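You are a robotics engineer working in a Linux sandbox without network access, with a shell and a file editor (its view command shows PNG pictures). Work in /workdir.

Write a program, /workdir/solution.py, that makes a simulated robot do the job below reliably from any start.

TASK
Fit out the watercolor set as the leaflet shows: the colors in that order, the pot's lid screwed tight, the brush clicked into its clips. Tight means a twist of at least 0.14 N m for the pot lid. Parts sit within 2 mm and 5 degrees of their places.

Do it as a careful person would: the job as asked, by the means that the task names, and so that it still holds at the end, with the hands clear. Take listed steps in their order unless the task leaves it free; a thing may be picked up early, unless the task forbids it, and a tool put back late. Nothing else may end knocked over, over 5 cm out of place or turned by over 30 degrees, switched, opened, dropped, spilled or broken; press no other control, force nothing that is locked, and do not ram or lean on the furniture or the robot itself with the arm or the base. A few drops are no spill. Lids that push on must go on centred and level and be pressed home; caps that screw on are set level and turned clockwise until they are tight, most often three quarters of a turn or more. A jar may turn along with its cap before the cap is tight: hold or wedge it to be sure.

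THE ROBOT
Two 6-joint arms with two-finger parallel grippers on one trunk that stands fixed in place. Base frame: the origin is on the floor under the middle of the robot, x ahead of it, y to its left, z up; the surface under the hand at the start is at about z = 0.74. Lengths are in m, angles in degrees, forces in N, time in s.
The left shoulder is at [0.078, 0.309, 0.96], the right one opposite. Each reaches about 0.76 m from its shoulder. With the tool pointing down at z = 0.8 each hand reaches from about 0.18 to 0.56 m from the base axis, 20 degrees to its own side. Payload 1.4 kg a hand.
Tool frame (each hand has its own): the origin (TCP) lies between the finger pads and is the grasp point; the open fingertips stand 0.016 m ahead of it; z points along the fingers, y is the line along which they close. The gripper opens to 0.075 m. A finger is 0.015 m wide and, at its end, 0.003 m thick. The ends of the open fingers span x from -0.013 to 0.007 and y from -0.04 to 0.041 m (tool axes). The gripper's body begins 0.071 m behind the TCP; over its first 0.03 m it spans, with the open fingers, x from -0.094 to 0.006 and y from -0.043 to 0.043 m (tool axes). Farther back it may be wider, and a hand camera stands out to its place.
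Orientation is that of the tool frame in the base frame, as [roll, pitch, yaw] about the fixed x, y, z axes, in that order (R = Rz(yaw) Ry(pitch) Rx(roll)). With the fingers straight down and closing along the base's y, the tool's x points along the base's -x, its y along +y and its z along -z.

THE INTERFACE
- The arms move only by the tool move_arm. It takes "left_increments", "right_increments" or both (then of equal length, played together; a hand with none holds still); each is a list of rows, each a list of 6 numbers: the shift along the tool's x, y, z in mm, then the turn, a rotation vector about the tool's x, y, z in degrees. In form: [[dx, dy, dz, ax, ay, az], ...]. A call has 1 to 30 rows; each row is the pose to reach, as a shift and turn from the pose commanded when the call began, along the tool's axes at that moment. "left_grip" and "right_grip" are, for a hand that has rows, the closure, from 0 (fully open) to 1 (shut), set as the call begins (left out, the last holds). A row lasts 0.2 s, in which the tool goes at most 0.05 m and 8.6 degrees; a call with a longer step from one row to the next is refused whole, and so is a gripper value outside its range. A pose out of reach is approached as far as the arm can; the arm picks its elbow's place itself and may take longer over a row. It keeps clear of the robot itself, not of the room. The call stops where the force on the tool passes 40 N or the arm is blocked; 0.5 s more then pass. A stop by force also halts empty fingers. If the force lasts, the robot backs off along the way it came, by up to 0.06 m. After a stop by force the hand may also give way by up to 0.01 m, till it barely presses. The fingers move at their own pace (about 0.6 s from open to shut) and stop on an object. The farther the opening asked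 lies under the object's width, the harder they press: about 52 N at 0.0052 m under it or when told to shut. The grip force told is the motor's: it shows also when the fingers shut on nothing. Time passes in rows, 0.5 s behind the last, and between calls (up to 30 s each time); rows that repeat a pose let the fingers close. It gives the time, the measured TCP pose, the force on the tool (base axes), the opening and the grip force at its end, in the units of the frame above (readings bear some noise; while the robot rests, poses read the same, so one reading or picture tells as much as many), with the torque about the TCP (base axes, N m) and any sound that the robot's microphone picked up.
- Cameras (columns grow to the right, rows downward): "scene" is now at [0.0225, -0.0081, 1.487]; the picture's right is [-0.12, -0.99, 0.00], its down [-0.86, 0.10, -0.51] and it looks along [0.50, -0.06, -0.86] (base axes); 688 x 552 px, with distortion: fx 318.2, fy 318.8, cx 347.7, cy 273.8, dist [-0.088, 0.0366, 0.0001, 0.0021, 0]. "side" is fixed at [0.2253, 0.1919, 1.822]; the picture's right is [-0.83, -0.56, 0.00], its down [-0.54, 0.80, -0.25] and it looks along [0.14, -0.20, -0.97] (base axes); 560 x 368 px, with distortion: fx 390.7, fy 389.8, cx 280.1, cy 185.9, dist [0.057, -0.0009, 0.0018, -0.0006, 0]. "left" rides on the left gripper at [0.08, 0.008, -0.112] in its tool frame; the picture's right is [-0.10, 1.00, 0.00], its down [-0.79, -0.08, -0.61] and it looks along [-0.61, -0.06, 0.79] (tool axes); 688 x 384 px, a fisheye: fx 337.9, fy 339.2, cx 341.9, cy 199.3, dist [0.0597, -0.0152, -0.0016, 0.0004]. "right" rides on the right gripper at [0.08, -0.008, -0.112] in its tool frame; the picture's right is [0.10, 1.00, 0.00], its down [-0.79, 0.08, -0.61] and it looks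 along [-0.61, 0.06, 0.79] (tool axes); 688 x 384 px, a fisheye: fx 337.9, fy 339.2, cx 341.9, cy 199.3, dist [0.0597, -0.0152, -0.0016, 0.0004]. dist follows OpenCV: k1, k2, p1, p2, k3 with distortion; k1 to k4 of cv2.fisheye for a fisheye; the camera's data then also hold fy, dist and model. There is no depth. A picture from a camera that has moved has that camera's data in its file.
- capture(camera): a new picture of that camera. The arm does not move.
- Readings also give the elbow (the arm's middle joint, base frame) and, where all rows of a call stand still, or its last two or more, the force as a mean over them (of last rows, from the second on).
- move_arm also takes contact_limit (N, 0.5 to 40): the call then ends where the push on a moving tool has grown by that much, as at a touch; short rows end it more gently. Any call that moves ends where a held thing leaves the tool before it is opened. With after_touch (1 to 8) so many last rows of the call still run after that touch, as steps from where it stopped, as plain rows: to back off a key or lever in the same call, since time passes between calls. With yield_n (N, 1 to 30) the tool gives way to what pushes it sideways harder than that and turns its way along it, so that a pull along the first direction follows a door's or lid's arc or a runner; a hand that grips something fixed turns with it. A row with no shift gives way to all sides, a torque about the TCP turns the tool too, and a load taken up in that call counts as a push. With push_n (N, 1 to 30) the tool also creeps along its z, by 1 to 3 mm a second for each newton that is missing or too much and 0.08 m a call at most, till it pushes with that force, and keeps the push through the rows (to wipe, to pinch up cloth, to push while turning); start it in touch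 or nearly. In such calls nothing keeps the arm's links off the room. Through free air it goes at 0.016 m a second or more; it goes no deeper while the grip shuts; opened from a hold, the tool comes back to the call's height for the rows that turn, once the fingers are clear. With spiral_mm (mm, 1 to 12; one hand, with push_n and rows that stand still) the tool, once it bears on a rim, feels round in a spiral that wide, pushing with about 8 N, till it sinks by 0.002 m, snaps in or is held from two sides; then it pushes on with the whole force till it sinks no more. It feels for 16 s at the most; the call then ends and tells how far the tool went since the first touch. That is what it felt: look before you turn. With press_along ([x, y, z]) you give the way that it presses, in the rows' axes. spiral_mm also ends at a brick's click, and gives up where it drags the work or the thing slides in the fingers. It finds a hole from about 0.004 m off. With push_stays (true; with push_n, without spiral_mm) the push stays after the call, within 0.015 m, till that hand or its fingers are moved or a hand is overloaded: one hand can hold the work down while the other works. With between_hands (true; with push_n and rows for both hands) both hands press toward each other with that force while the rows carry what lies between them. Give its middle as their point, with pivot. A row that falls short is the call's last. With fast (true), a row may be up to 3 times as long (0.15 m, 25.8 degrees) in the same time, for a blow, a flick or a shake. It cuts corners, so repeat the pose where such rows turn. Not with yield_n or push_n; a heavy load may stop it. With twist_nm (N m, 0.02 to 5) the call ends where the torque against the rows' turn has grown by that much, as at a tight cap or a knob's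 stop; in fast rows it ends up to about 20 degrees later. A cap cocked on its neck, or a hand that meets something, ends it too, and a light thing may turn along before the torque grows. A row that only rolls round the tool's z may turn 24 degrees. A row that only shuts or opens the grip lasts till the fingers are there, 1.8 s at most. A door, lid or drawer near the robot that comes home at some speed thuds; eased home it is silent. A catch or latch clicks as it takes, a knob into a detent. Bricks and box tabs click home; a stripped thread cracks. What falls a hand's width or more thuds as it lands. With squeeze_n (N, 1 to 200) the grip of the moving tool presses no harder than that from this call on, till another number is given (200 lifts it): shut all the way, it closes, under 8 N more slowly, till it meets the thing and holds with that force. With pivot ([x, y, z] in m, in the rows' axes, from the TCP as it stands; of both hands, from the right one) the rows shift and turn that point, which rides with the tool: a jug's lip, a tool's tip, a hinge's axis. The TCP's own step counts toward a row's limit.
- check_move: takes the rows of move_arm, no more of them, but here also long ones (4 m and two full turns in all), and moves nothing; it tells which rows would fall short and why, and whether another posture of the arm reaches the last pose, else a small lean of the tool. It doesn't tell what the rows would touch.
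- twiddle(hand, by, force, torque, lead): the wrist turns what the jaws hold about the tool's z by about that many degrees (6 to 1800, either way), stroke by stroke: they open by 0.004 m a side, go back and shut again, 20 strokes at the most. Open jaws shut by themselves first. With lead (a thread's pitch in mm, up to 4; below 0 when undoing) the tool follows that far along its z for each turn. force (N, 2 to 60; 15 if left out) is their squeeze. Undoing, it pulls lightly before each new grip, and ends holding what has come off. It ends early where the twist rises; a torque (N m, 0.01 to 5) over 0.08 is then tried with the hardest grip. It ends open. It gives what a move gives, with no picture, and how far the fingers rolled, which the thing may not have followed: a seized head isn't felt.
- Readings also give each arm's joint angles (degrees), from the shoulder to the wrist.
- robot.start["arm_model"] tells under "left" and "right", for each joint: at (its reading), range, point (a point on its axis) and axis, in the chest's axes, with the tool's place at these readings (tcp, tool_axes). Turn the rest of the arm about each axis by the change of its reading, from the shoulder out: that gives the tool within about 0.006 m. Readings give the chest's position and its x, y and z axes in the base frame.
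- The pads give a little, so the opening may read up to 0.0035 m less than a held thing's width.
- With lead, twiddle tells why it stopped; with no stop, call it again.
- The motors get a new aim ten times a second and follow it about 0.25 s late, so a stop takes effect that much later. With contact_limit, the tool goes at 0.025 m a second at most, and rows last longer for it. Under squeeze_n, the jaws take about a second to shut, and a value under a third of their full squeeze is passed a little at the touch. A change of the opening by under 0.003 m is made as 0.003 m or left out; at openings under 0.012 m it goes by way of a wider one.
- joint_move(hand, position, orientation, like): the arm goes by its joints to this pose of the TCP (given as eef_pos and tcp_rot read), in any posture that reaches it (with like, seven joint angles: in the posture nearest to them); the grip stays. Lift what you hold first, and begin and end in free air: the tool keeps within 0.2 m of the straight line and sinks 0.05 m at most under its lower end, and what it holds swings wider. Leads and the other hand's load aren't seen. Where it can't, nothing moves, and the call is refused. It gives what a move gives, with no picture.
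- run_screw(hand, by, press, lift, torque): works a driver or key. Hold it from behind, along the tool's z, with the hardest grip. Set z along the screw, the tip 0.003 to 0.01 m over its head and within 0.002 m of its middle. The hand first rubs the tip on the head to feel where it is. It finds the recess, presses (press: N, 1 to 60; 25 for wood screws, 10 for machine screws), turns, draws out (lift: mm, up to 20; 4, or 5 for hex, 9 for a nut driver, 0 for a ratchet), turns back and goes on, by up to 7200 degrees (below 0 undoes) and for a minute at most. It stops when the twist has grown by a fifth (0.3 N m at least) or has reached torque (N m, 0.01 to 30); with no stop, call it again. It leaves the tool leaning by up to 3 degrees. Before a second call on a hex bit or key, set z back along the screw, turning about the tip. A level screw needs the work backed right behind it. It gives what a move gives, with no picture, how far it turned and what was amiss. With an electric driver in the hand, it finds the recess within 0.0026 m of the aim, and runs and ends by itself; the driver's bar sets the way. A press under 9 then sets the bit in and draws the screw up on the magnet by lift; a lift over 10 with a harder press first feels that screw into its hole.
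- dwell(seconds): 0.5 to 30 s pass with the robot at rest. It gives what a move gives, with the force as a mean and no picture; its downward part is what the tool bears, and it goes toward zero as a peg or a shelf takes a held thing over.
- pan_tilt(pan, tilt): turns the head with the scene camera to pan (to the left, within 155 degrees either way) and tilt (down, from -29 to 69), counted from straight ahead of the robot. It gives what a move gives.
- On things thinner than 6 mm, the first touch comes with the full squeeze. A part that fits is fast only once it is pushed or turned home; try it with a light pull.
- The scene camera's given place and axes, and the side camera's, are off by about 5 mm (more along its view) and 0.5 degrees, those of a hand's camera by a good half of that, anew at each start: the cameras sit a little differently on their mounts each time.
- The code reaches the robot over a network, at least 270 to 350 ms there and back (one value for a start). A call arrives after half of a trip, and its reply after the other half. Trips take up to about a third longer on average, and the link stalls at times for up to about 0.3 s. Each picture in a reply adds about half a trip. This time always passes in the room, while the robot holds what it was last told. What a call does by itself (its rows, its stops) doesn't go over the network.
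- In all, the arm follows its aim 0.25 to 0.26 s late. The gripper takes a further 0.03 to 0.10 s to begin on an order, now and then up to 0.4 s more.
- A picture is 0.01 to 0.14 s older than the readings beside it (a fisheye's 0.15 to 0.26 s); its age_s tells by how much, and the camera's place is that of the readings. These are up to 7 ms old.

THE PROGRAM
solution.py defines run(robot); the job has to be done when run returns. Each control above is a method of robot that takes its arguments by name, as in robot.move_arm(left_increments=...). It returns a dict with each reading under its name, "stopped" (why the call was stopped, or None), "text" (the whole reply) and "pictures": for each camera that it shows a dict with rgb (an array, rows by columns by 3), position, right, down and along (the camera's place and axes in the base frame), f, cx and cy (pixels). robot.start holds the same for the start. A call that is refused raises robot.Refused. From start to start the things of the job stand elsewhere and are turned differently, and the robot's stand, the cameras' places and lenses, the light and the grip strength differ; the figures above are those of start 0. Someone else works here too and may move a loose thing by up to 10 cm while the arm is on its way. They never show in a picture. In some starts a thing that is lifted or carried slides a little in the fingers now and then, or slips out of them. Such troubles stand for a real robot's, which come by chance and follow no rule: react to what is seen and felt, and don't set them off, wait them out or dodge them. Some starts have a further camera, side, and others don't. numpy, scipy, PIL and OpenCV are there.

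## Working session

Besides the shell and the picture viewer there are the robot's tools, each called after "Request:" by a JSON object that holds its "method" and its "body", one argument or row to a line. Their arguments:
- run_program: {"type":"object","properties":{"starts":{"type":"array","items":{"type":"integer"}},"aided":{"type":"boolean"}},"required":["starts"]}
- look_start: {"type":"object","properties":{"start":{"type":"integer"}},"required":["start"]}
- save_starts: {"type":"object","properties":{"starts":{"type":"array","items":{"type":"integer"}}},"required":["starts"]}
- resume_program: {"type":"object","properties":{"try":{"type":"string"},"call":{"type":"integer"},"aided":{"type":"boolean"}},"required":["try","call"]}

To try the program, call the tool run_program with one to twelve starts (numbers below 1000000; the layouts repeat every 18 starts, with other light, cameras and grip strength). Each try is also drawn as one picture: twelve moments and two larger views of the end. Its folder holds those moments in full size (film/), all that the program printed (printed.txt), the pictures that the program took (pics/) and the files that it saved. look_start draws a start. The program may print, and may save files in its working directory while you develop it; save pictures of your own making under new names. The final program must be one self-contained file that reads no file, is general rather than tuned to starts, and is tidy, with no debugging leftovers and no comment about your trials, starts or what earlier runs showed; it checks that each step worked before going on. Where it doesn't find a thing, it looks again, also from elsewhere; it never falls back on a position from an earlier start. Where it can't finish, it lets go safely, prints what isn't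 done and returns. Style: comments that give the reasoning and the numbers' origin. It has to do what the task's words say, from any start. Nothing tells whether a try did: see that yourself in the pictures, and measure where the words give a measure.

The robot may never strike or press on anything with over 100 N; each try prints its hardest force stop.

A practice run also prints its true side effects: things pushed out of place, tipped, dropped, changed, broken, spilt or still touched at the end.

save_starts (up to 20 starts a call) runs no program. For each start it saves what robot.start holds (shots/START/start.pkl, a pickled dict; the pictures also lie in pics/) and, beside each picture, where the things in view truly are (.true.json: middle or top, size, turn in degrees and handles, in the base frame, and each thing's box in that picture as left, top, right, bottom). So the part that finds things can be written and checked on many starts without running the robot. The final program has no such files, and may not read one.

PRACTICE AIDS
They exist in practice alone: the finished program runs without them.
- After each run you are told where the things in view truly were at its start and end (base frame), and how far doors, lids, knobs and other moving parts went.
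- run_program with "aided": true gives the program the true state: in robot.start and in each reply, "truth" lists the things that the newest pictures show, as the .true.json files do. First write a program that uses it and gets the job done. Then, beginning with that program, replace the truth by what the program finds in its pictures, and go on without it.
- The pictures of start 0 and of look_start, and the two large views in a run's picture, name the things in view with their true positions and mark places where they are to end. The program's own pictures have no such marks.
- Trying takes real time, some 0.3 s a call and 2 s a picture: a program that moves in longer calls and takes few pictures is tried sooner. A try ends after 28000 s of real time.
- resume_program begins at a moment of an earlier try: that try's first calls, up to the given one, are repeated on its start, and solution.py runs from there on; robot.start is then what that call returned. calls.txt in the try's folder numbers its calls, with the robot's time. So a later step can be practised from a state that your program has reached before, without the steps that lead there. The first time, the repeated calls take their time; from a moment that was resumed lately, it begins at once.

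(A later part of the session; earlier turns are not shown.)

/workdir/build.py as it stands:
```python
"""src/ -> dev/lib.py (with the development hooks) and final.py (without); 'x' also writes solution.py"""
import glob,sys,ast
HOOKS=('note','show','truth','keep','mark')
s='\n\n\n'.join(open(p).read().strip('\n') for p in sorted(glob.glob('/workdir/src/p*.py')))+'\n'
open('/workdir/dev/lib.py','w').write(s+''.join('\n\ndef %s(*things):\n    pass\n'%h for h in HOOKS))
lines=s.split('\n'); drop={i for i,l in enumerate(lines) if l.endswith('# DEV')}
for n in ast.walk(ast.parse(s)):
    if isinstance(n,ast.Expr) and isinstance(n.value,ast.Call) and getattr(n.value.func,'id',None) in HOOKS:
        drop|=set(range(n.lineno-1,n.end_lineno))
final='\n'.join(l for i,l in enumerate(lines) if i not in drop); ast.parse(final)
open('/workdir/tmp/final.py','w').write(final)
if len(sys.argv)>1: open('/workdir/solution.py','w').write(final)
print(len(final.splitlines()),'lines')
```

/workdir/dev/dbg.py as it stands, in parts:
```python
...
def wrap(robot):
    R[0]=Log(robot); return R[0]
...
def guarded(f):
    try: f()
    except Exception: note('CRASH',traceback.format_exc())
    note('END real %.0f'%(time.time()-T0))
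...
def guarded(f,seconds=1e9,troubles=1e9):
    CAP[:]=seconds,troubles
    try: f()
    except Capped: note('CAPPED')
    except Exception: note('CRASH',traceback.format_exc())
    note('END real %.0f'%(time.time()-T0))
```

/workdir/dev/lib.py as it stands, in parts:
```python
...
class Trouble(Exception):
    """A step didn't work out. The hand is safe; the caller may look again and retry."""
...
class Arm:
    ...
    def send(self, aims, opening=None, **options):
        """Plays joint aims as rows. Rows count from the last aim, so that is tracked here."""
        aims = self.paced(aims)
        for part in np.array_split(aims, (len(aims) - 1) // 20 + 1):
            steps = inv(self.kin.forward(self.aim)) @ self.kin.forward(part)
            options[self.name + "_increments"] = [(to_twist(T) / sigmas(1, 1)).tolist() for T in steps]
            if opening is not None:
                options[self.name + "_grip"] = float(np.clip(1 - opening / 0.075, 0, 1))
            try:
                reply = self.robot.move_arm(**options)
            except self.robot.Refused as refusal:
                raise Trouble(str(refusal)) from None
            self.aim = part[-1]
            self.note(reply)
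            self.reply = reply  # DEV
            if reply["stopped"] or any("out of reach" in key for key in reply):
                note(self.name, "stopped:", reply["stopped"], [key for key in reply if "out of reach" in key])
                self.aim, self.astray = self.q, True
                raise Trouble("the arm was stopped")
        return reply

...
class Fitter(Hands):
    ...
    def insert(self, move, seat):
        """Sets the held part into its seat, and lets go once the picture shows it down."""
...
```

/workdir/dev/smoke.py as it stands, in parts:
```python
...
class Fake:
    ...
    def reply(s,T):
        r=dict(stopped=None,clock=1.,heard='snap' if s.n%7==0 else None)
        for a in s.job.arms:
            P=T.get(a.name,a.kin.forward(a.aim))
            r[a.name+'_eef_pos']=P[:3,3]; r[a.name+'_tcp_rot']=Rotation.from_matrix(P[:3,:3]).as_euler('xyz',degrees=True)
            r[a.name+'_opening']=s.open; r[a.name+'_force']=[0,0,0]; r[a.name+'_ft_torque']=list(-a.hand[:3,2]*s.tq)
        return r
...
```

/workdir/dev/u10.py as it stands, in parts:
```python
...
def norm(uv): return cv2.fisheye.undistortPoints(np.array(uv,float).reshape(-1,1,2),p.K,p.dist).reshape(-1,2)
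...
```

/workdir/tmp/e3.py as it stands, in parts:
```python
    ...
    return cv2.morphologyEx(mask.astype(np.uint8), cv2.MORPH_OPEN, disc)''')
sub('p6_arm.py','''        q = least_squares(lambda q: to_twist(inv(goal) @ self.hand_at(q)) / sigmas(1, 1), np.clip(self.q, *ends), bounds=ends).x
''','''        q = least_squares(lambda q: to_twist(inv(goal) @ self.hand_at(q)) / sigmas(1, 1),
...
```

Request:
{"method": "run_program", "body": {
  "starts": [180,183,185,187,188,189,190,197,193,181]
}}

```text
start 180: the program ran to its end; ended at 1515 s after 688 calls; force stops 0; side effects: none; picture: runs/038_start180/film.png
truly, at the start (base frame, m): paint set block middle [0.464, -0.128, 0.755], turned 179.0 degrees; pan rack middle [0.49, 0.153, 0.754], turned -90.0 degrees; pan rack middle [0.617, 0.121, 0.751], turned 50.0 degrees; watercolor cake middle [0.437, 0.098, 0.755], turned 174.0 degrees; watercolor cake middle [0.39, 0.318, 0.747], turned -38.0 degrees; watercolor cake middle [0.432, 0.203, 0.755], turned -106.0 degrees; watercolor cake middle [0.293, -0.087, 0.747], turned -145.0 degrees; watercolor cake middle [0.347, 0.232, 0.755], turned 100.0 degrees; watercolor cake middle [0.644, -0.149, 0.747], turned 96.0 degrees; watercolor cake middle [0.431, 0.27, 0.752], turned 12.0 degrees; watercolor cake middle [0.514, 0.317, 0.747], turned 103.0 degrees; water pot middle [0.644, -0.215, 0.763], turned 35.0 degrees; mixing dish middle [0.449, -0.296, 0.757], turned 27.0 degrees; pot lid middle [0.681, -0.304, 0.746], turned 173.0 degrees; travel brush middle [0.375, -0.335, 0.761], turned -90.0 degrees; brush and pot board middle [0.45, -0.345, 0.751], turned -90.0 degrees
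truly, at the end (base frame, m): paint set block middle [0.464, -0.128, 0.755], turned 179.0 degrees; pan rack middle [0.502, -0.112, 0.759], turned 179.0 degrees; pan rack middle [0.501, -0.172, 0.759], turned -1.0 degrees; watercolor cake middle [0.538, -0.173, 0.768], turned 179.0 degrees; watercolor cake middle [0.513, -0.172, 0.768], turned 179.0 degrees; watercolor cake middle [0.488, -0.172, 0.768], turned 179.0 degrees; watercolor cake middle [0.463, -0.171, 0.768], turned 179.0 degrees; watercolor cake middle [0.54, -0.113, 0.768], turned -1.0 degrees; watercolor cake middle [0.515, -0.113, 0.768], turned 179.0 degrees; watercolor cake middle [0.49, -0.112, 0.768], turned -1.0 degrees; watercolor cake middle [0.465, -0.111, 0.768], turned 179.0 degrees; water pot middle [0.397, -0.17, 0.776], turned 103.0 degrees; mixing dish middle [0.399, -0.105, 0.762], turned 91.0 degrees; pot lid middle [0.397, -0.17, 0.795], turned 15.0 degrees; travel brush middle [0.476, -0.064, 0.769], turned 179.0 degrees; yellow t-shirt middle [0.472, -0.623, 0.762], its own corners (two of the hem, then the upper outer ends) [[0.421, -0.63, 0.745], [0.44, -0.621, 0.742], [0.51, -0.68, 0.741], [0.388, -0.545, 0.741]], the middle of its top edge [0.52, -0.579, 0.742], 22% lying open
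Setback: that is out of the right arm's reach
The set is fitted out.

start 183: the program ran to its end; ended at 1287 s after 568 calls; force stops 0; side effects: none; picture: runs/038_start183/film.png
truly, at the start (base frame, m): paint set block middle [0.461, -0.051, 0.755], turned 102.0 degrees; pan rack middle [0.468, 0.209, 0.754], turned 93.0 degrees; pan rack middle [0.587, 0.284, 0.753], turned 167.0 degrees; watercolor cake middle [0.409, 0.179, 0.755], turned -92.0 degrees; watercolor cake middle [0.645, 0.104, 0.747], turned 122.0 degrees; watercolor cake middle [0.411, 0.262, 0.755], turned 163.0 degrees; watercolor cake middle [0.264, 0.158, 0.747], turned -133.0 degrees; watercolor cake middle [0.314, 0.042, 0.747], turned -175.0 degrees; watercolor cake middle [0.312, -0.031, 0.747], turned 90.0 degrees; watercolor cake middle [0.418, 0.334, 0.747], turned 135.0 degrees; watercolor cake middle [0.32, -0.14, 0.747], turned -140.0 degrees; water pot middle [0.619, -0.183, 0.763], turned -123.0 degrees; mixing dish middle [0.435, -0.326, 0.757], turned 178.0 degrees; pot lid middle [0.298, -0.393, 0.746], turned -165.0 degrees; travel brush middle [0.375, -0.285, 0.761], turned -90.0 degrees; pan board middle [0.442, 0.206, 0.744], turned -89.0 degrees
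truly, at the end (base frame, m): paint set block middle [0.461, -0.05, 0.755], turned 102.0 degrees; pan rack middle [0.484, -0.084, 0.759], turned 102.0 degrees; pan rack middle [0.425, -0.097, 0.759], turned 101.0 degrees; watercolor cake middle [0.433, -0.134, 0.768], turned -79.0 degrees; watercolor cake middle [0.428, -0.109, 0.768], turned 101.0 degrees; watercolor cake middle [0.423, -0.085, 0.768], turned 101.0 degrees; watercolor cake middle [0.418, -0.06, 0.768], turned 102.0 degrees; watercolor cake middle [0.491, -0.12, 0.768], turned -78.0 degrees; watercolor cake middle [0.486, -0.096, 0.768], turned 102.0 degrees; watercolor cake middle [0.481, -0.072, 0.768], turned 102.0 degrees; watercolor cake middle [0.475, -0.047, 0.768], turned -78.0 degrees; water pot middle [0.404, 0.005, 0.776], turned 55.0 degrees; mixing dish middle [0.467, 0.019, 0.762], turned -57.0 degrees; pot lid middle [0.404, 0.005, 0.795], turned -32.0 degrees; travel brush middle [0.525, -0.047, 0.769], turned 102.0 degrees; yellow t-shirt middle [0.472, -0.573, 0.762], its own corners (two of the hem, then the upper outer ends) [[0.421, -0.58, 0.745], [0.44, -0.571, 0.742], [0.51, -0.63, 0.741], [0.388, -0.495, 0.741]], the middle of its top edge [0.52, -0.529, 0.742], 22% lying open
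The set is fitted out.

start 185: the program ran to its end; ended at 1427 s after 665 calls; force stops 0; side effects: none; picture: runs/038_start185/film.png
truly, at the start (base frame, m): paint set block middle [0.448, -0.007, 0.755], turned -176.0 degrees; pan rack middle [0.49, 0.253, 0.754], turned -90.0 degrees; pan rack middle [0.628, 0.024, 0.746], turned 96.0 degrees; watercolor cake middle [0.43, 0.213, 0.755], turned 70.0 degrees; watercolor cake middle [0.477, 0.133, 0.752], turned -16.0 degrees; watercolor cake middle [0.422, 0.29, 0.755], turned -16.0 degrees; watercolor cake middle [0.554, 0.279, 0.755], turned -79.0 degrees; watercolor cake middle [0.546, 0.368, 0.753], turned -162.0 degrees; watercolor cake middle [0.563, 0.147, 0.755], turned 140.0 degrees; watercolor cake middle [0.465, 0.358, 0.755], turned 159.0 degrees; watercolor cake middle [0.284, 0.209, 0.747], turned -18.0 degrees; water pot middle [0.637, -0.113, 0.763], turned 171.0 degrees; mixing dish middle [0.422, -0.301, 0.757], turned 53.0 degrees; pot lid middle [0.726, -0.241, 0.746], turned 120.0 degrees; travel brush middle [0.351, -0.24, 0.761], turned -88.0 degrees; pan board middle [0.45, 0.253, 0.744], turned -90.0 degrees
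truly, at the end (base frame, m): paint set block middle [0.448, -0.007, 0.755], turned -176.0 degrees; pan rack middle [0.484, 0.011, 0.759], turned -176.0 degrees; pan rack middle [0.489, -0.049, 0.759], turned 4.0 degrees; watercolor cake middle [0.526, -0.046, 0.768], turned 4.0 degrees; watercolor cake middle [0.502, -0.048, 0.768], turned 4.0 degrees; watercolor cake middle [0.477, -0.05, 0.768], turned 4.0 degrees; watercolor cake middle [0.452, -0.051, 0.768], turned 4.0 degrees; watercolor cake middle [0.522, 0.014, 0.768], turned -176.0 degrees; watercolor cake middle [0.497, 0.012, 0.768], turned -176.0 degrees; watercolor cake middle [0.472, 0.011, 0.768], turned -176.0 degrees; watercolor cake middle [0.447, 0.008, 0.768], turned -176.0 degrees; water pot middle [0.384, -0.055, 0.776], turned 141.0 degrees; mixing dish middle [0.38, 0.009, 0.762], turned -144.0 degrees; pot lid middle [0.384, -0.055, 0.795], turned -41.0 degrees; travel brush middle [0.453, 0.057, 0.769], turned -176.0 degrees; yellow t-shirt middle [0.472, -0.523, 0.762], its own corners (two of the hem, then the upper outer ends) [[0.421, -0.53, 0.745], [0.44, -0.521, 0.742], [0.51, -0.58, 0.741], [0.388, -0.445, 0.741]], the middle of its top edge [0.52, -0.479, 0.742], 22% lying open
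Setback: the orange cake doesn't sit right
Setback: the fingers don't get hold of the orange cake
Setback: the red cake isn't where it was
The set is fitted out.

start 187: the program ran to its end; ended at 1715 s after 753 calls; force stops 0; side effects: none; picture: runs/038_start187/film.png
truly, at the start (base frame, m): paint set block middle [0.536, -0.106, 0.755], turned -96.0 degrees; pan rack middle [0.548, 0.157, 0.754], turned -91.0 degrees; pan rack middle [0.678, 0.101, 0.751], turned -169.0 degrees; watercolor cake middle [0.494, 0.131, 0.755], turned 48.0 degrees; watercolor cake middle [0.329, 0.221, 0.747], turned -115.0 degrees; watercolor cake middle [0.475, 0.184, 0.755], turned -88.0 degrees; watercolor cake middle [0.343, -0.087, 0.747], turned 177.0 degrees; watercolor cake middle [0.35, 0.077, 0.749], turned 167.0 degrees; watercolor cake middle [0.536, 0.052, 0.755], turned 164.0 degrees; watercolor cake middle [0.476, 0.254, 0.755], turned 0.0 degrees; watercolor cake middle [0.621, 0.251, 0.755], turned -82.0 degrees; water pot middle [0.389, -0.202, 0.763], turned -97.0 degrees; mixing dish middle [0.461, -0.314, 0.757], turned -96.0 degrees; pot lid middle [0.567, -0.389, 0.754], turned 23.0 degrees; travel brush middle [0.415, -0.343, 0.761], turned -97.0 degrees; brush and pot board middle [0.488, -0.363, 0.751], turned -97.0 degrees
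truly, at the end (base frame, m): paint set block middle [0.536, -0.105, 0.755], turned -96.0 degrees; pan rack middle [0.523, -0.065, 0.759], turned -96.0 degrees; pan rack middle [0.583, -0.072, 0.759], turned -96.0 degrees; watercolor cake middle [0.587, -0.035, 0.768], turned 84.0 degrees; watercolor cake middle [0.584, -0.06, 0.768], turned -96.0 degrees; watercolor cake middle [0.581, -0.085, 0.768], turned 84.0 degrees; watercolor cake middle [0.579, -0.11, 0.768], turned 84.0 degrees; watercolor cake middle [0.527, -0.028, 0.768], turned 84.0 degrees; watercolor cake middle [0.524, -0.053, 0.768], turned 84.0 degrees; watercolor cake middle [0.522, -0.078, 0.768], turned -96.0 degrees; watercolor cake middle [0.519, -0.102, 0.768], turned -96.0 degrees; water pot middle [0.573, -0.175, 0.776], turned 142.0 degrees; mixing dish middle [0.509, -0.168, 0.762], turned -10.0 degrees; pot lid middle [0.573, -0.175, 0.795], turned 165.0 degrees; travel brush middle [0.473, -0.089, 0.769], turned -96.0 degrees; brush and pot board middle [0.488, -0.363, 0.751], turned -97.0 degrees
Setback: the rack lies otherwise than was thought
Setback: the rack is out of reach
Setback: the rack lies otherwise than was thought
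Setback: the rack lies otherwise than was thought
Setback: the orange cake doesn't sit right
Setback: the brown cake doesn't sit right
The set is fitted out.

start 188: the program ran to its end; ended at 1225 s after 563 calls; force stops 0; side effects: none; picture: runs/038_start188/film.png
truly, at the start (base frame, m): paint set block middle [0.432, -0.013, 0.755], turned -97.0 degrees; pan rack middle [0.44, 0.253, 0.754], turned -90.0 degrees; pan rack middle [0.566, -0.163, 0.746], turned -1.0 degrees; watercolor cake middle [0.392, 0.227, 0.755], turned -175.0 degrees; watercolor cake middle [0.623, 0.168, 0.747], turned 50.0 degrees; watercolor cake middle [0.366, 0.279, 0.755], turned -87.0 degrees; watercolor cake middle [0.229, 0.232, 0.747], turned 68.0 degrees; watercolor cake middle [0.235, -0.108, 0.747], turned -132.0 degrees; watercolor cake middle [0.292, -0.014, 0.747], turned -108.0 degrees; watercolor cake middle [0.393, 0.359, 0.755], turned 6.0 degrees; watercolor cake middle [0.307, 0.237, 0.755], turned -176.0 degrees; water pot middle [0.579, -0.265, 0.763], turned -91.0 degrees; mixing dish middle [0.351, -0.242, 0.757], turned -143.0 degrees; pot lid middle [0.532, -0.393, 0.746], turned -3.0 degrees; travel brush middle [0.3, -0.273, 0.761], turned -87.0 degrees; yellow t-shirt middle [0.422, -0.523, 0.762], its own corners (two of the hem, then the upper outer ends) [[0.371, -0.53, 0.745], [0.39, -0.521, 0.742], [0.46, -0.58, 0.741], [0.338, -0.445, 0.741]], the middle of its top edge [0.47, -0.479, 0.742], 22% lying open
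truly, at the end (base frame, m): paint set block middle [0.431, -0.012, 0.755], turned -96.0 degrees; pan rack middle [0.479, 0.02, 0.759], turned -96.0 degrees; pan rack middle [0.419, 0.027, 0.759], turned 84.0 degrees; watercolor cake middle [0.484, 0.058, 0.768], turned -96.0 degrees; watercolor cake middle [0.48, 0.032, 0.768], turned 83.0 degrees; watercolor cake middle [0.478, 0.008, 0.768], turned 84.0 degrees; watercolor cake middle [0.474, -0.017, 0.768], turned 84.0 degrees; watercolor cake middle [0.423, 0.064, 0.768], turned 84.0 degrees; watercolor cake middle [0.42, 0.039, 0.768], turned -96.0 degrees; watercolor cake middle [0.418, 0.014, 0.768], turned -96.0 degrees; watercolor cake middle [0.415, -0.011, 0.768], turned 84.0 degrees; water pot middle [0.468, -0.083, 0.776], turned -83.0 degrees; mixing dish middle [0.405, -0.075, 0.762], turned 99.0 degrees; pot lid middle [0.468, -0.083, 0.795], turned 41.0 degrees; travel brush middle [0.369, 0.005, 0.769], turned -96.0 degrees; yellow t-shirt middle [0.422, -0.523, 0.762], its own corners (two of the hem, then the upper outer ends) [[0.371, -0.53, 0.745], [0.39, -0.521, 0.742], [0.46, -0.58, 0.741], [0.338, -0.445, 0.741]], the middle of its top edge [0.47, -0.479, 0.742], 22% lying open
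The set is fitted out.

start 189: the program ran to its end; ended at 1497 s after 672 calls; force stops 0; side effects: none; picture: runs/038_start189/film.png
truly, at the start (base frame, m): paint set block middle [0.555, -0.007, 0.755], turned -175.0 degrees; pan rack middle [0.544, 0.268, 0.754], turned -90.0 degrees; pan rack middle [0.339, 0.215, 0.751], turned 81.0 degrees; watercolor cake middle [0.466, 0.227, 0.755], turned -93.0 degrees; watercolor cake middle [0.378, 0.03, 0.747], turned -16.0 degrees; watercolor cake middle [0.458, 0.301, 0.755], turned -114.0 degrees; watercolor cake middle [0.583, 0.354, 0.755], turned 40.0 degrees; watercolor cake middle [0.328, 0.0, 0.747], turned -32.0 degrees; watercolor cake middle [0.683, 0.122, 0.747], turned 105.0 degrees; watercolor cake middle [0.474, 0.356, 0.755], turned 35.0 degrees; watercolor cake middle [0.681, 0.197, 0.747], turned 167.0 degrees; water pot middle [0.599, -0.43, 0.758], turned -178.0 degrees; mixing dish middle [0.49, -0.298, 0.757], turned -101.0 degrees; pot lid middle [0.344, -0.134, 0.746], turned -159.0 degrees; travel brush middle [0.451, -0.23, 0.761], turned -103.0 degrees; pan board middle [0.5, 0.253, 0.744], turned -90.0 degrees
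truly, at the end (base frame, m): paint set block middle [0.554, -0.006, 0.755], turned -175.0 degrees; pan rack middle [0.596, -0.047, 0.759], turned 5.0 degrees; pan rack middle [0.591, 0.013, 0.759], turned -175.0 degrees; watercolor cake middle [0.633, -0.043, 0.768], turned 5.0 degrees; watercolor cake middle [0.609, -0.045, 0.768], turned 5.0 degrees; watercolor cake middle [0.584, -0.048, 0.768], turned -175.0 degrees; watercolor cake middle [0.559, -0.05, 0.768], turned 6.0 degrees; watercolor cake middle [0.629, 0.016, 0.768], turned 4.0 degrees; watercolor cake middle [0.603, 0.014, 0.768], turned -176.0 degrees; watercolor cake middle [0.579, 0.013, 0.768], turned 4.0 degrees; watercolor cake middle [0.554, 0.011, 0.768], turned -175.0 degrees; water pot middle [0.492, -0.056, 0.776], turned -141.0 degrees; mixing dish middle [0.487, 0.009, 0.762], turned -68.0 degrees; pot lid middle [0.492, -0.056, 0.795], turned -44.0 degrees; travel brush middle [0.558, 0.059, 0.769], turned -175.0 degrees; yellow t-shirt middle [0.522, -0.523, 0.762], its own corners (two of the hem, then the upper outer ends) [[0.471, -0.53, 0.745], [0.49, -0.521, 0.742], [0.56, -0.58, 0.741], [0.438, -0.445, 0.741]], the middle of its top edge [0.57, -0.479, 0.742], 22% lying open
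Setback: the pot lies otherwise than was thought
Setback: the pot lies otherwise than was thought
The set is fitted out.

start 190: the program ran to its end; ended at 1546 s after 673 calls; force stops 0; side effects: none; picture: runs/038_start190/film.png
truly, at the start (base frame, m): paint set block middle [0.554, -0.008, 0.755], turned -97.0 degrees; pan rack middle [0.547, 0.291, 0.754], turned -91.0 degrees; pan rack middle [0.63, 0.34, 0.754], turned -59.0 degrees; watercolor cake middle [0.498, 0.219, 0.755], turned 8.0 degrees; watercolor cake middle [0.564, 0.199, 0.755], turned -86.0 degrees; watercolor cake middle [0.466, 0.279, 0.755], turned -87.0 degrees; watercolor cake middle [0.374, 0.079, 0.747], turned 80.0 degrees; watercolor cake middle [0.416, 0.136, 0.752], turned 179.0 degrees; watercolor cake middle [0.336, 0.356, 0.747], turned -2.0 degrees; watercolor cake middle [0.496, 0.351, 0.755], turned 47.0 degrees; watercolor cake middle [0.368, -0.035, 0.747], turned 150.0 degrees; water pot middle [0.312, -0.112, 0.763], turned -131.0 degrees; mixing dish middle [0.494, -0.303, 0.757], turned 152.0 degrees; pot lid middle [0.327, -0.249, 0.746], turned -162.0 degrees; travel brush middle [0.439, -0.251, 0.761], turned -89.0 degrees; brush and pot board middle [0.514, -0.26, 0.751], turned -89.0 degrees
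truly, at the end (base frame, m): paint set block middle [0.552, -0.009, 0.755], turned -97.0 degrees; pan rack middle [0.6, 0.023, 0.759], turned -97.0 degrees; pan rack middle [0.541, 0.03, 0.759], turned -97.0 degrees; watercolor cake middle [0.604, 0.061, 0.768], turned 83.0 degrees; watercolor cake middle [0.602, 0.036, 0.768], turned -97.0 degrees; watercolor cake middle [0.598, 0.011, 0.768], turned -97.0 degrees; watercolor cake middle [0.596, -0.014, 0.768], turned 82.0 degrees; watercolor cake middle [0.545, 0.068, 0.768], turned -97.0 degrees; watercolor cake middle [0.543, 0.042, 0.768], turned 83.0 degrees; watercolor cake middle [0.539, 0.018, 0.768], turned -96.0 degrees; watercolor cake middle [0.537, -0.007, 0.768], turned -97.0 degrees; water pot middle [0.588, -0.08, 0.776], turned -88.0 degrees; mixing dish middle [0.524, -0.071, 0.762], turned 174.0 degrees; pot lid middle [0.588, -0.08, 0.795], turned 97.0 degrees; travel brush middle [0.49, 0.009, 0.769], turned -97.0 degrees; yellow t-shirt middle [0.522, -0.523, 0.762], its own corners (two of the hem, then the upper outer ends) [[0.471, -0.53, 0.745], [0.49, -0.521, 0.742], [0.56, -0.58, 0.741], [0.438, -0.445, 0.741]], the middle of its top edge [0.57, -0.479, 0.742], 22% lying open
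Setback: that is out of the right arm's reach
Setback: the pink cake doesn't go in
Setback: the purple cake isn't where it was
The set is fitted out.

start 197: the program ran to its end; ended at 1100 s after 515 calls; force stops 0; side effects: none; picture: runs/038_start197/film.png
truly, at the start (base frame, m): paint set block middle [0.409, -0.101, 0.755], turned 15.0 degrees; pan rack middle [0.44, 0.153, 0.754], turned -90.0 degrees; pan rack middle [0.558, 0.163, 0.752], turned -4.0 degrees; watercolor cake middle [0.366, 0.127, 0.755], turned -93.0 degrees; watercolor cake middle [0.53, 0.252, 0.755], turned -177.0 degrees; watercolor cake middle [0.366, 0.179, 0.755], turned -87.0 degrees; watercolor cake middle [0.525, 0.093, 0.755], turned -50.0 degrees; watercolor cake middle [0.228, -0.05, 0.747], turned 20.0 degrees; watercolor cake middle [0.247, 0.126, 0.747], turned 177.0 degrees; watercolor cake middle [0.416, 0.278, 0.747], turned 74.0 degrees; watercolor cake middle [0.309, 0.305, 0.747], turned -129.0 degrees; water pot middle [0.607, -0.221, 0.763], turned 94.0 degrees; mixing dish middle [0.409, -0.318, 0.757], turned 41.0 degrees; pot lid middle [0.554, -0.443, 0.746], turned 150.0 degrees; travel brush middle [0.303, -0.36, 0.761], turned -80.0 degrees; pan board middle [0.4, 0.153, 0.744], turned -90.0 degrees
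truly, at the end (base frame, m): paint set block middle [0.409, -0.101, 0.755], turned 15.0 degrees; pan rack middle [0.376, -0.125, 0.759], turned -165.0 degrees; pan rack middle [0.361, -0.067, 0.759], turned 15.0 degrees; watercolor cake middle [0.325, -0.077, 0.768], turned -165.0 degrees; watercolor cake middle [0.349, -0.07, 0.768], turned -165.0 degrees; watercolor cake middle [0.373, -0.064, 0.768], turned 15.0 degrees; watercolor cake middle [0.398, -0.057, 0.768], turned 15.0 degrees; watercolor cake middle [0.34, -0.135, 0.768], turned 14.0 degrees; watercolor cake middle [0.365, -0.129, 0.768], turned -166.0 degrees; watercolor cake middle [0.389, -0.122, 0.768], turned 15.0 degrees; watercolor cake middle [0.413, -0.116, 0.768], turned 15.0 degrees; water pot middle [0.462, -0.041, 0.776], turned 33.0 degrees; mixing dish middle [0.478, -0.103, 0.762], turned 44.0 degrees; pot lid middle [0.462, -0.041, 0.795], turned -59.0 degrees; travel brush middle [0.416, -0.165, 0.769], turned 15.0 degrees; brush and pot board middle [0.378, -0.356, 0.751], turned -80.0 degrees
The set is fitted out.

start 193: the program ran to its end; ended at 1267 s after 590 calls; force stops 0; side effects: none; picture: runs/038_start193/film.png
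truly, at the start (base frame, m): paint set block middle [0.574, 0.015, 0.755], turned -90.0 degrees; pan rack middle [0.578, 0.258, 0.754], turned 94.0 degrees; pan rack middle [0.728, 0.03, 0.746], turned 86.0 degrees; watercolor cake middle [0.516, 0.227, 0.755], turned -93.0 degrees; watercolor cake middle [0.418, 0.381, 0.747], turned 147.0 degrees; watercolor cake middle [0.516, 0.279, 0.755], turned -87.0 degrees; watercolor cake middle [0.374, 0.32, 0.747], turned -143.0 degrees; watercolor cake middle [0.453, 0.158, 0.755], turned -109.0 degrees; watercolor cake middle [0.432, 0.307, 0.755], turned 114.0 degrees; watercolor cake middle [0.555, 0.379, 0.751], turned -176.0 degrees; watercolor cake middle [0.605, 0.361, 0.755], turned 122.0 degrees; water pot middle [0.71, -0.263, 0.763], turned -35.0 degrees; mixing dish middle [0.518, -0.239, 0.757], turned 93.0 degrees; pot lid middle [0.425, -0.082, 0.746], turned -165.0 degrees; travel brush middle [0.475, -0.235, 0.761], turned -90.0 degrees; pan board middle [0.55, 0.253, 0.744], turned -90.0 degrees
truly, at the end (base frame, m): paint set block middle [0.574, 0.015, 0.755], turned -90.0 degrees; pan rack middle [0.557, 0.053, 0.759], turned 90.0 degrees; pan rack middle [0.618, 0.054, 0.759], turned 90.0 degrees; watercolor cake middle [0.618, 0.092, 0.768], turned -90.0 degrees; watercolor cake middle [0.618, 0.066, 0.768], turned 90.0 degrees; watercolor cake middle [0.618, 0.042, 0.768], turned -90.0 degrees; watercolor cake middle [0.618, 0.017, 0.768], turned -90.0 degrees; watercolor cake middle [0.557, 0.09, 0.768], turned -89.0 degrees; watercolor cake middle [0.557, 0.066, 0.768], turned 90.0 degrees; watercolor cake middle [0.557, 0.041, 0.768], turned 90.0 degrees; watercolor cake middle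 [0.558, 0.015, 0.768], turned 91.0 degrees; water pot middle [0.618, -0.05, 0.776], turned -124.0 degrees; mixing dish middle [0.554, -0.051, 0.762], turned -92.0 degrees; pot lid middle [0.618, -0.05, 0.795], turned -18.0 degrees; travel brush middle [0.51, 0.025, 0.769], turned -90.0 degrees; yellow t-shirt middle [0.572, -0.523, 0.762], its own corners (two of the hem, then the upper outer ends) [[0.521, -0.53, 0.745], [0.54, -0.521, 0.742], [0.61, -0.58, 0.741], [0.488, -0.445, 0.741]], the middle of its top edge [0.62, -0.479, 0.742], 22% lying open
Setback: the red cake isn't where it was
The set is fitted out.

start 181: the program ran to its end; ended at 1656 s after 715 calls; force stops 0; side effects: none; picture: runs/038_start181/film.png
truly, at the start (base frame, m): paint set block middle [0.576, -0.112, 0.755], turned -93.0 degrees; pan rack middle [0.582, 0.155, 0.754], turned -92.0 degrees; pan rack middle [0.733, -0.022, 0.746], turned 118.0 degrees; watercolor cake middle [0.507, 0.132, 0.755], turned -95.0 degrees; watercolor cake middle [0.399, 0.006, 0.747], turned 107.0 degrees; watercolor cake middle [0.509, 0.184, 0.755], turned -89.0 degrees; watercolor cake middle [0.366, -0.245, 0.747], turned 49.0 degrees; watercolor cake middle [0.723, -0.166, 0.747], turned 89.0 degrees; watercolor cake middle [0.531, 0.083, 0.755], turned 83.0 degrees; watercolor cake middle [0.524, 0.24, 0.755], turned -27.0 degrees; watercolor cake middle [0.401, -0.079, 0.747], turned -43.0 degrees; water pot middle [0.428, -0.192, 0.763], turned 63.0 degrees; mixing dish middle [0.538, -0.394, 0.757], turned 83.0 degrees; pot lid middle [0.628, -0.482, 0.746], turned 47.0 degrees; travel brush middle [0.475, -0.335, 0.761], turned -90.0 degrees; brush and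 pot board middle [0.55, -0.345, 0.751], turned -90.0 degrees
truly, at the end (base frame, m): paint set block middle [0.576, -0.111, 0.755], turned -93.0 degrees; pan rack middle [0.561, -0.073, 0.759], turned 87.0 degrees; pan rack middle [0.621, -0.075, 0.759], turned 87.0 degrees; watercolor cake middle [0.623, -0.037, 0.768], turned -93.0 degrees; watercolor cake middle [0.622, -0.062, 0.768], turned 87.0 degrees; watercolor cake middle [0.621, -0.087, 0.768], turned -93.0 degrees; watercolor cake middle [0.619, -0.112, 0.768], turned 87.0 degrees; watercolor cake middle [0.563, -0.035, 0.768], turned 88.0 degrees; watercolor cake middle [0.562, -0.06, 0.768], turned 87.0 degrees; watercolor cake middle [0.56, -0.085, 0.768], turned -93.0 degrees; watercolor cake middle [0.559, -0.11, 0.768], turned -93.0 degrees; water pot middle [0.617, -0.179, 0.776], turned -43.0 degrees; mixing dish middle [0.553, -0.176, 0.762], turned 113.0 degrees; pot lid middle [0.617, -0.179, 0.795], turned -169.0 degrees; travel brush middle [0.512, -0.098, 0.769], turned -92.0 degrees; yellow t-shirt middle [0.572, -0.623, 0.762], its own corners (two of the hem, then the upper outer ends) [[0.521, -0.63, 0.745], [0.54, -0.621, 0.742], [0.61, -0.68, 0.741], [0.488, -0.545, 0.741]], the middle of its top edge [0.62, -0.579, 0.742], 22% lying open
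Setback: the arm was stopped
Setback: the fingers don't get hold of the purple cake
Setback: the dish lies otherwise than was thought
The set is fitted out.
```

```bash
cd /workdir; cp solution.py tmp/solution_038.py; ls runs/038_start180 runs/038_start180/film | tr '\n' ' '; tail -c 600 runs/038_start180/printed.txt; grep -n -i "stop" runs/038_start181/calls.txt | head -5 | cut -c1-300; head -5 runs/038_start181/calls.txt | cut -c1-250
```

```text
runs/038_start180: calls.txt film film.png pics printed.txt solution.py  runs/038_start180/film: 00_0s.png 01_48s.png 02_82s.png 03_151s.png 04_256s.png 05_356s.png 06_551s.png 07_718s.png 08_886s.png 09_1091s.png 10_1279s.png 11_1515s.png Setback: that is out of the right arm's reach
The set is fitted out.
1 1.3 s joint_move
2 3.1 s joint_move
3 4.8 s pan_tilt
4 5.2 s capture
5 9.1 s move_arm
```

```bash
cd /workdir && cat > dev/meas.py <<'EOF'
"""end states (mm, deg): start: block x y yaw | racks | cakes | pot dish brush -> distance from their places"""
import sys,numpy as np
C=(-37.4,-12.5,12.5,37.4)
for line in sys.stdin:
    if not line.strip(): continue
    v=np.array(line.replace('|',' ').split(),float); s=int(v[0]); b=v[1:4]; P=v[4:].reshape(-1,2)
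    want=np.array([(-37.8,43.9),(-37.8,-16.1)]+[(-37.8+x,y) for y in (43.9,-16.1) for x in C]+[(66,43.9),(66,-20),(-10,-64)])
    best=None
    for yaw in b[2]+np.linspace(-.5,.5,11):      # the block's turn is told to the degree only
        c,n=np.cos(np.radians(yaw)),np.sin(np.radians(yaw)); Q=(P-b[:2])@np.array([[c,-n],[n,c]])
        if Q[0,1]<Q[1,1]: Q[[0,1]]=Q[[1,0]]
        e=np.linalg.norm(Q-want,axis=1)
        if best is None or (e**2).sum()<(best[0]**2).sum(): best=e,Q-want
    print(s,np.round(best[0],1),'brush',np.round(best[1][-1],1))
EOF
python dev/meas.py <<'EOF'
180 464 -128 179 | 502 -112 501 -172 | 538 -173 513 -172 488 -172 463 -171 540 -113 515 -113 490 -112 465 -111 | 397 -170 399 -105 476 -64
183 461 -50 102 | 484 -84 425 -97 | 433 -134 428 -109 423 -85 418 -60 491 -120 486 -96 481 -72 475 -47 | 404 5 467 19 525 -47
185 448 -7 -176 | 484 11 489 -49 | 526 -46 502 -48 477 -50 452 -51 522 14 497 12 472 11 447 8 | 384 -55 380 9 453 57
187 536 -105 -96 | 523 -65 583 -72 | 587 -35 584 -60 581 -85 579 -110 527 -28 524 -53 522 -78 519 -102 | 573 -175 509 -168 473 -89
188 431 -12 -96 | 479 20 419 27 | 484 58 480 32 478 8 474 -17 423 64 420 39 418 14 415 -11 | 468 -83 405 -75 369 5
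189 554 -6 -175 | 596 -47 591 13 | 633 -43 609 -45 584 -48 559 -50 629 16 603 14 579 13 554 11 | 492 -56 487 9 558 59
190 552 -9 -97 | 600 23 541 30 | 604 61 602 36 598 11 596 -14 545 68 543 42 539 18 537 -7 | 588 -80 524 -71 490 9
197 409 -101 15 | 376 -125 361 -67 | 325 -77 349 -70 373 -64 398 -57 340 -135 365 -129 389 -122 413 -116 | 462 -41 478 -103 416 -165
193 574 15 -90 | 557 53 618 54 | 618 92 618 66 618 42 618 17 557 90 557 66 557 41 558 15 | 618 -50 554 -51 510 25
181 576 -111 -93 | 561 -73 621 -75 | 623 -37 622 -62 621 -87 619 -112 563 -35 562 -60 560 -85 559 -110 | 617 -179 553 -176 512 -98
EOF
python - <<'EOF'
import cv2,numpy as np
im=cv2.imread('/workdir/runs/038_start181/film.png'); print(im.shape)
EOF
```

```text
180 [0.8 0.8 0.6 1.1 0.6 1.  0.8 0.4 0.6 0.9 0.4 1.6 0.6] brush [-0.5 -0.3]
183 [1.3 0.6 1.5 0.8 1.3 0.6 1.2 1.  1.1 1.8 0.8 0.3 0.8] brush [-0.2  0.7]
185 [0.8 0.9 0.2 1.  1.2 0.7 0.1 0.4 0.3 1.1 1.1 0.9 0.9] brush [0.8 0.5]
187 [0.5 1.1 0.5 1.  1.4 1.3 0.7 1.  0.5 1.4 0.1 0.9 0.4] brush [ 0.3 -0.3]
188 [0.7 0.4 1.  1.1 0.6 0.8 0.7 1.  1.  1.2 0.9 1.3 0.5] brush [0.  0.5]
189 [0.8 0.8 0.3 1.1 1.1 0.8 1.6 0.5 1.4 1.4 0.5 1.  0.5] brush [ 0.4 -0.4]
190 [0.3 0.6 0.9 0.5 0.6 0.4 0.4 1.3 0.1 1.  0.4 1.1 0.5] brush [-0.4  0.3]
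197 [1.  1.1 0.4 1.1 1.  1.6 0.5 0.7 1.  0.8 1.  0.8 0.8] brush [0.8 0.3]
193 [0.9 0.7 1.6 0.6 1.4 1.2 0.3 1.  1.1 0.3 0.8 0.6 0.6] brush [-0.6  0.1]
181 [0.5 0.7 0.8 0.7 0.6 1.  0.3 0.1 1.  0.9 0.1 0.2 0.5] brush [-0.2 -0.5]
(1000, 1280, 3)
```

View /workdir/runs/038_start181/film.png

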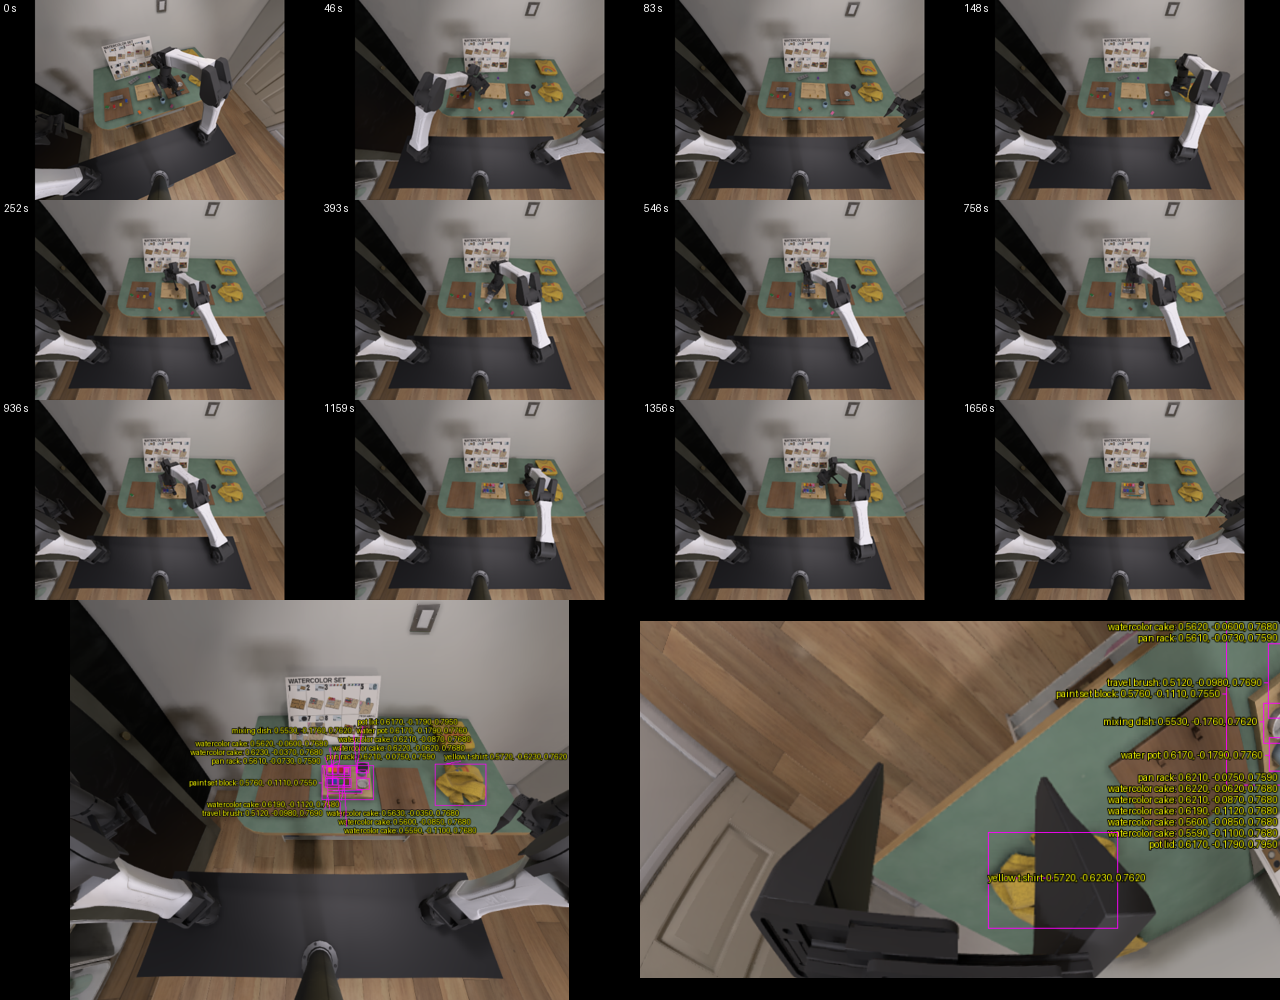

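```bash
cd /workdir && cat > dev/ends.py <<'EOF'
import cv2,numpy as np,glob,sys
out=[]
for d in sorted(glob.glob('/workdir/runs/'+sys.argv[1]+'_*')):
    fs=sorted(f for f in glob.glob(d+'/pics/*.png') if 'scene' not in f and 'side' not in f)[-4:]
    def purple(im):
        b,g,r=np.moveaxis(im.astype(float)+3,-1,0); return (b>1.35*g)&(b>40)|((r>2*g)&(r>60))
    im=max((cv2.imread(f) for f in fs),key=lambda im:purple(im).sum())
    v,u=np.median(np.nonzero(purple(im)),axis=1)
    c=cv2.getRectSubPix(im,(340,280),(float(u),float(v)))
    cv2.putText(c,d.split('start')[1],(4,18),0,.6,(0,0,255),2); out.append(c)
while len(out)%5: out.append(out[0]*0)
cv2.imwrite('/workdir/tmp/a.png',np.vstack([np.hstack(out[i:i+5]) for i in range(0,len(out),5)]))
EOF
python dev/ends.py 038
```

```text
(no output)
```

View /workdir/tmp/a.png

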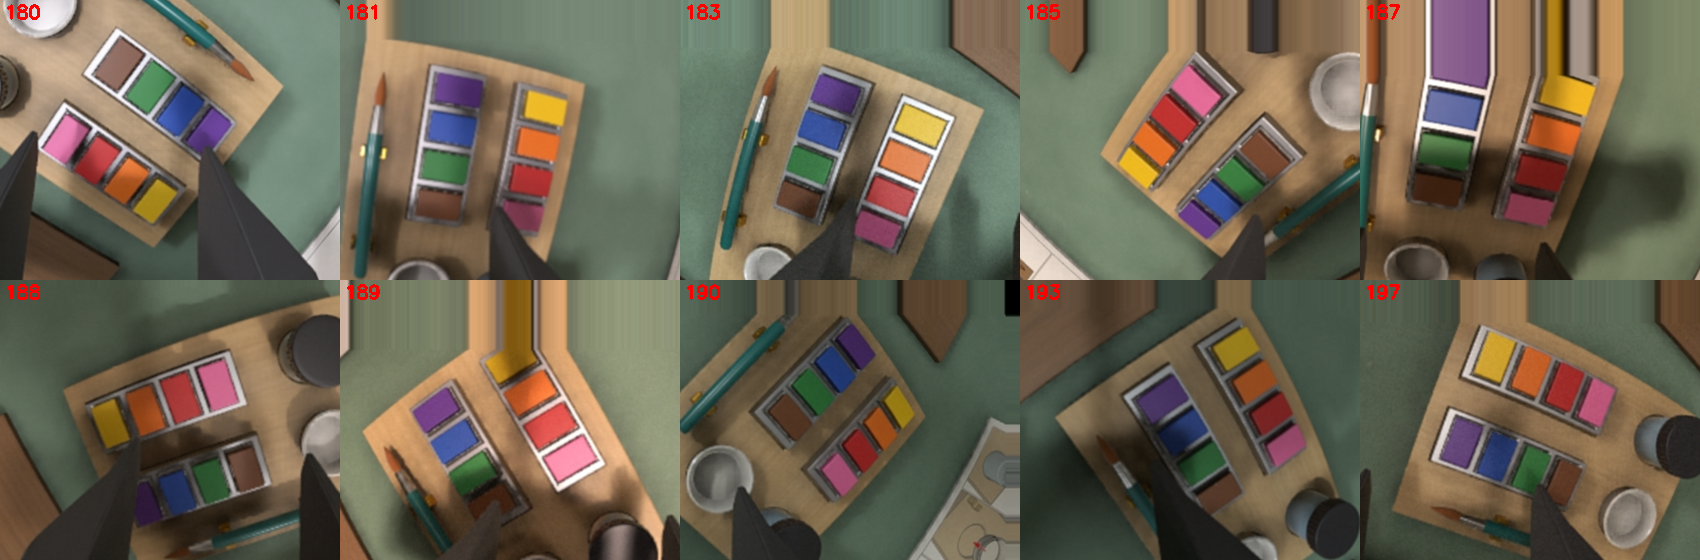

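```bash
cd /workdir && cat > tmp/e4.py <<'EOF'
import sys,re; sys.path.insert(0,'tmp'); from sub import *
sub('p6_arm.py','''raise Trouble("the arm was stopped")''','''raise Trouble("the %s arm was stopped: %s" % (self.name, reply["stopped"] or "out of reach"))''')
EOF
python tmp/e4.py; python build.py; cat > dev/driver_full.py <<'EOF'
import sys; sys.path.insert(0,'/workdir/dev')
from dbg import *
import lib
def run(robot):
    guarded(lambda: lib.run(wrap(robot)),5000,20)
EOF
cp dev/driver_full.py solution.py; df -h /workdir | tail -1; du -sh runs
```

```text
2614 lines
/dev/vda        252G   16G   66G  20% /
14G	runs
```

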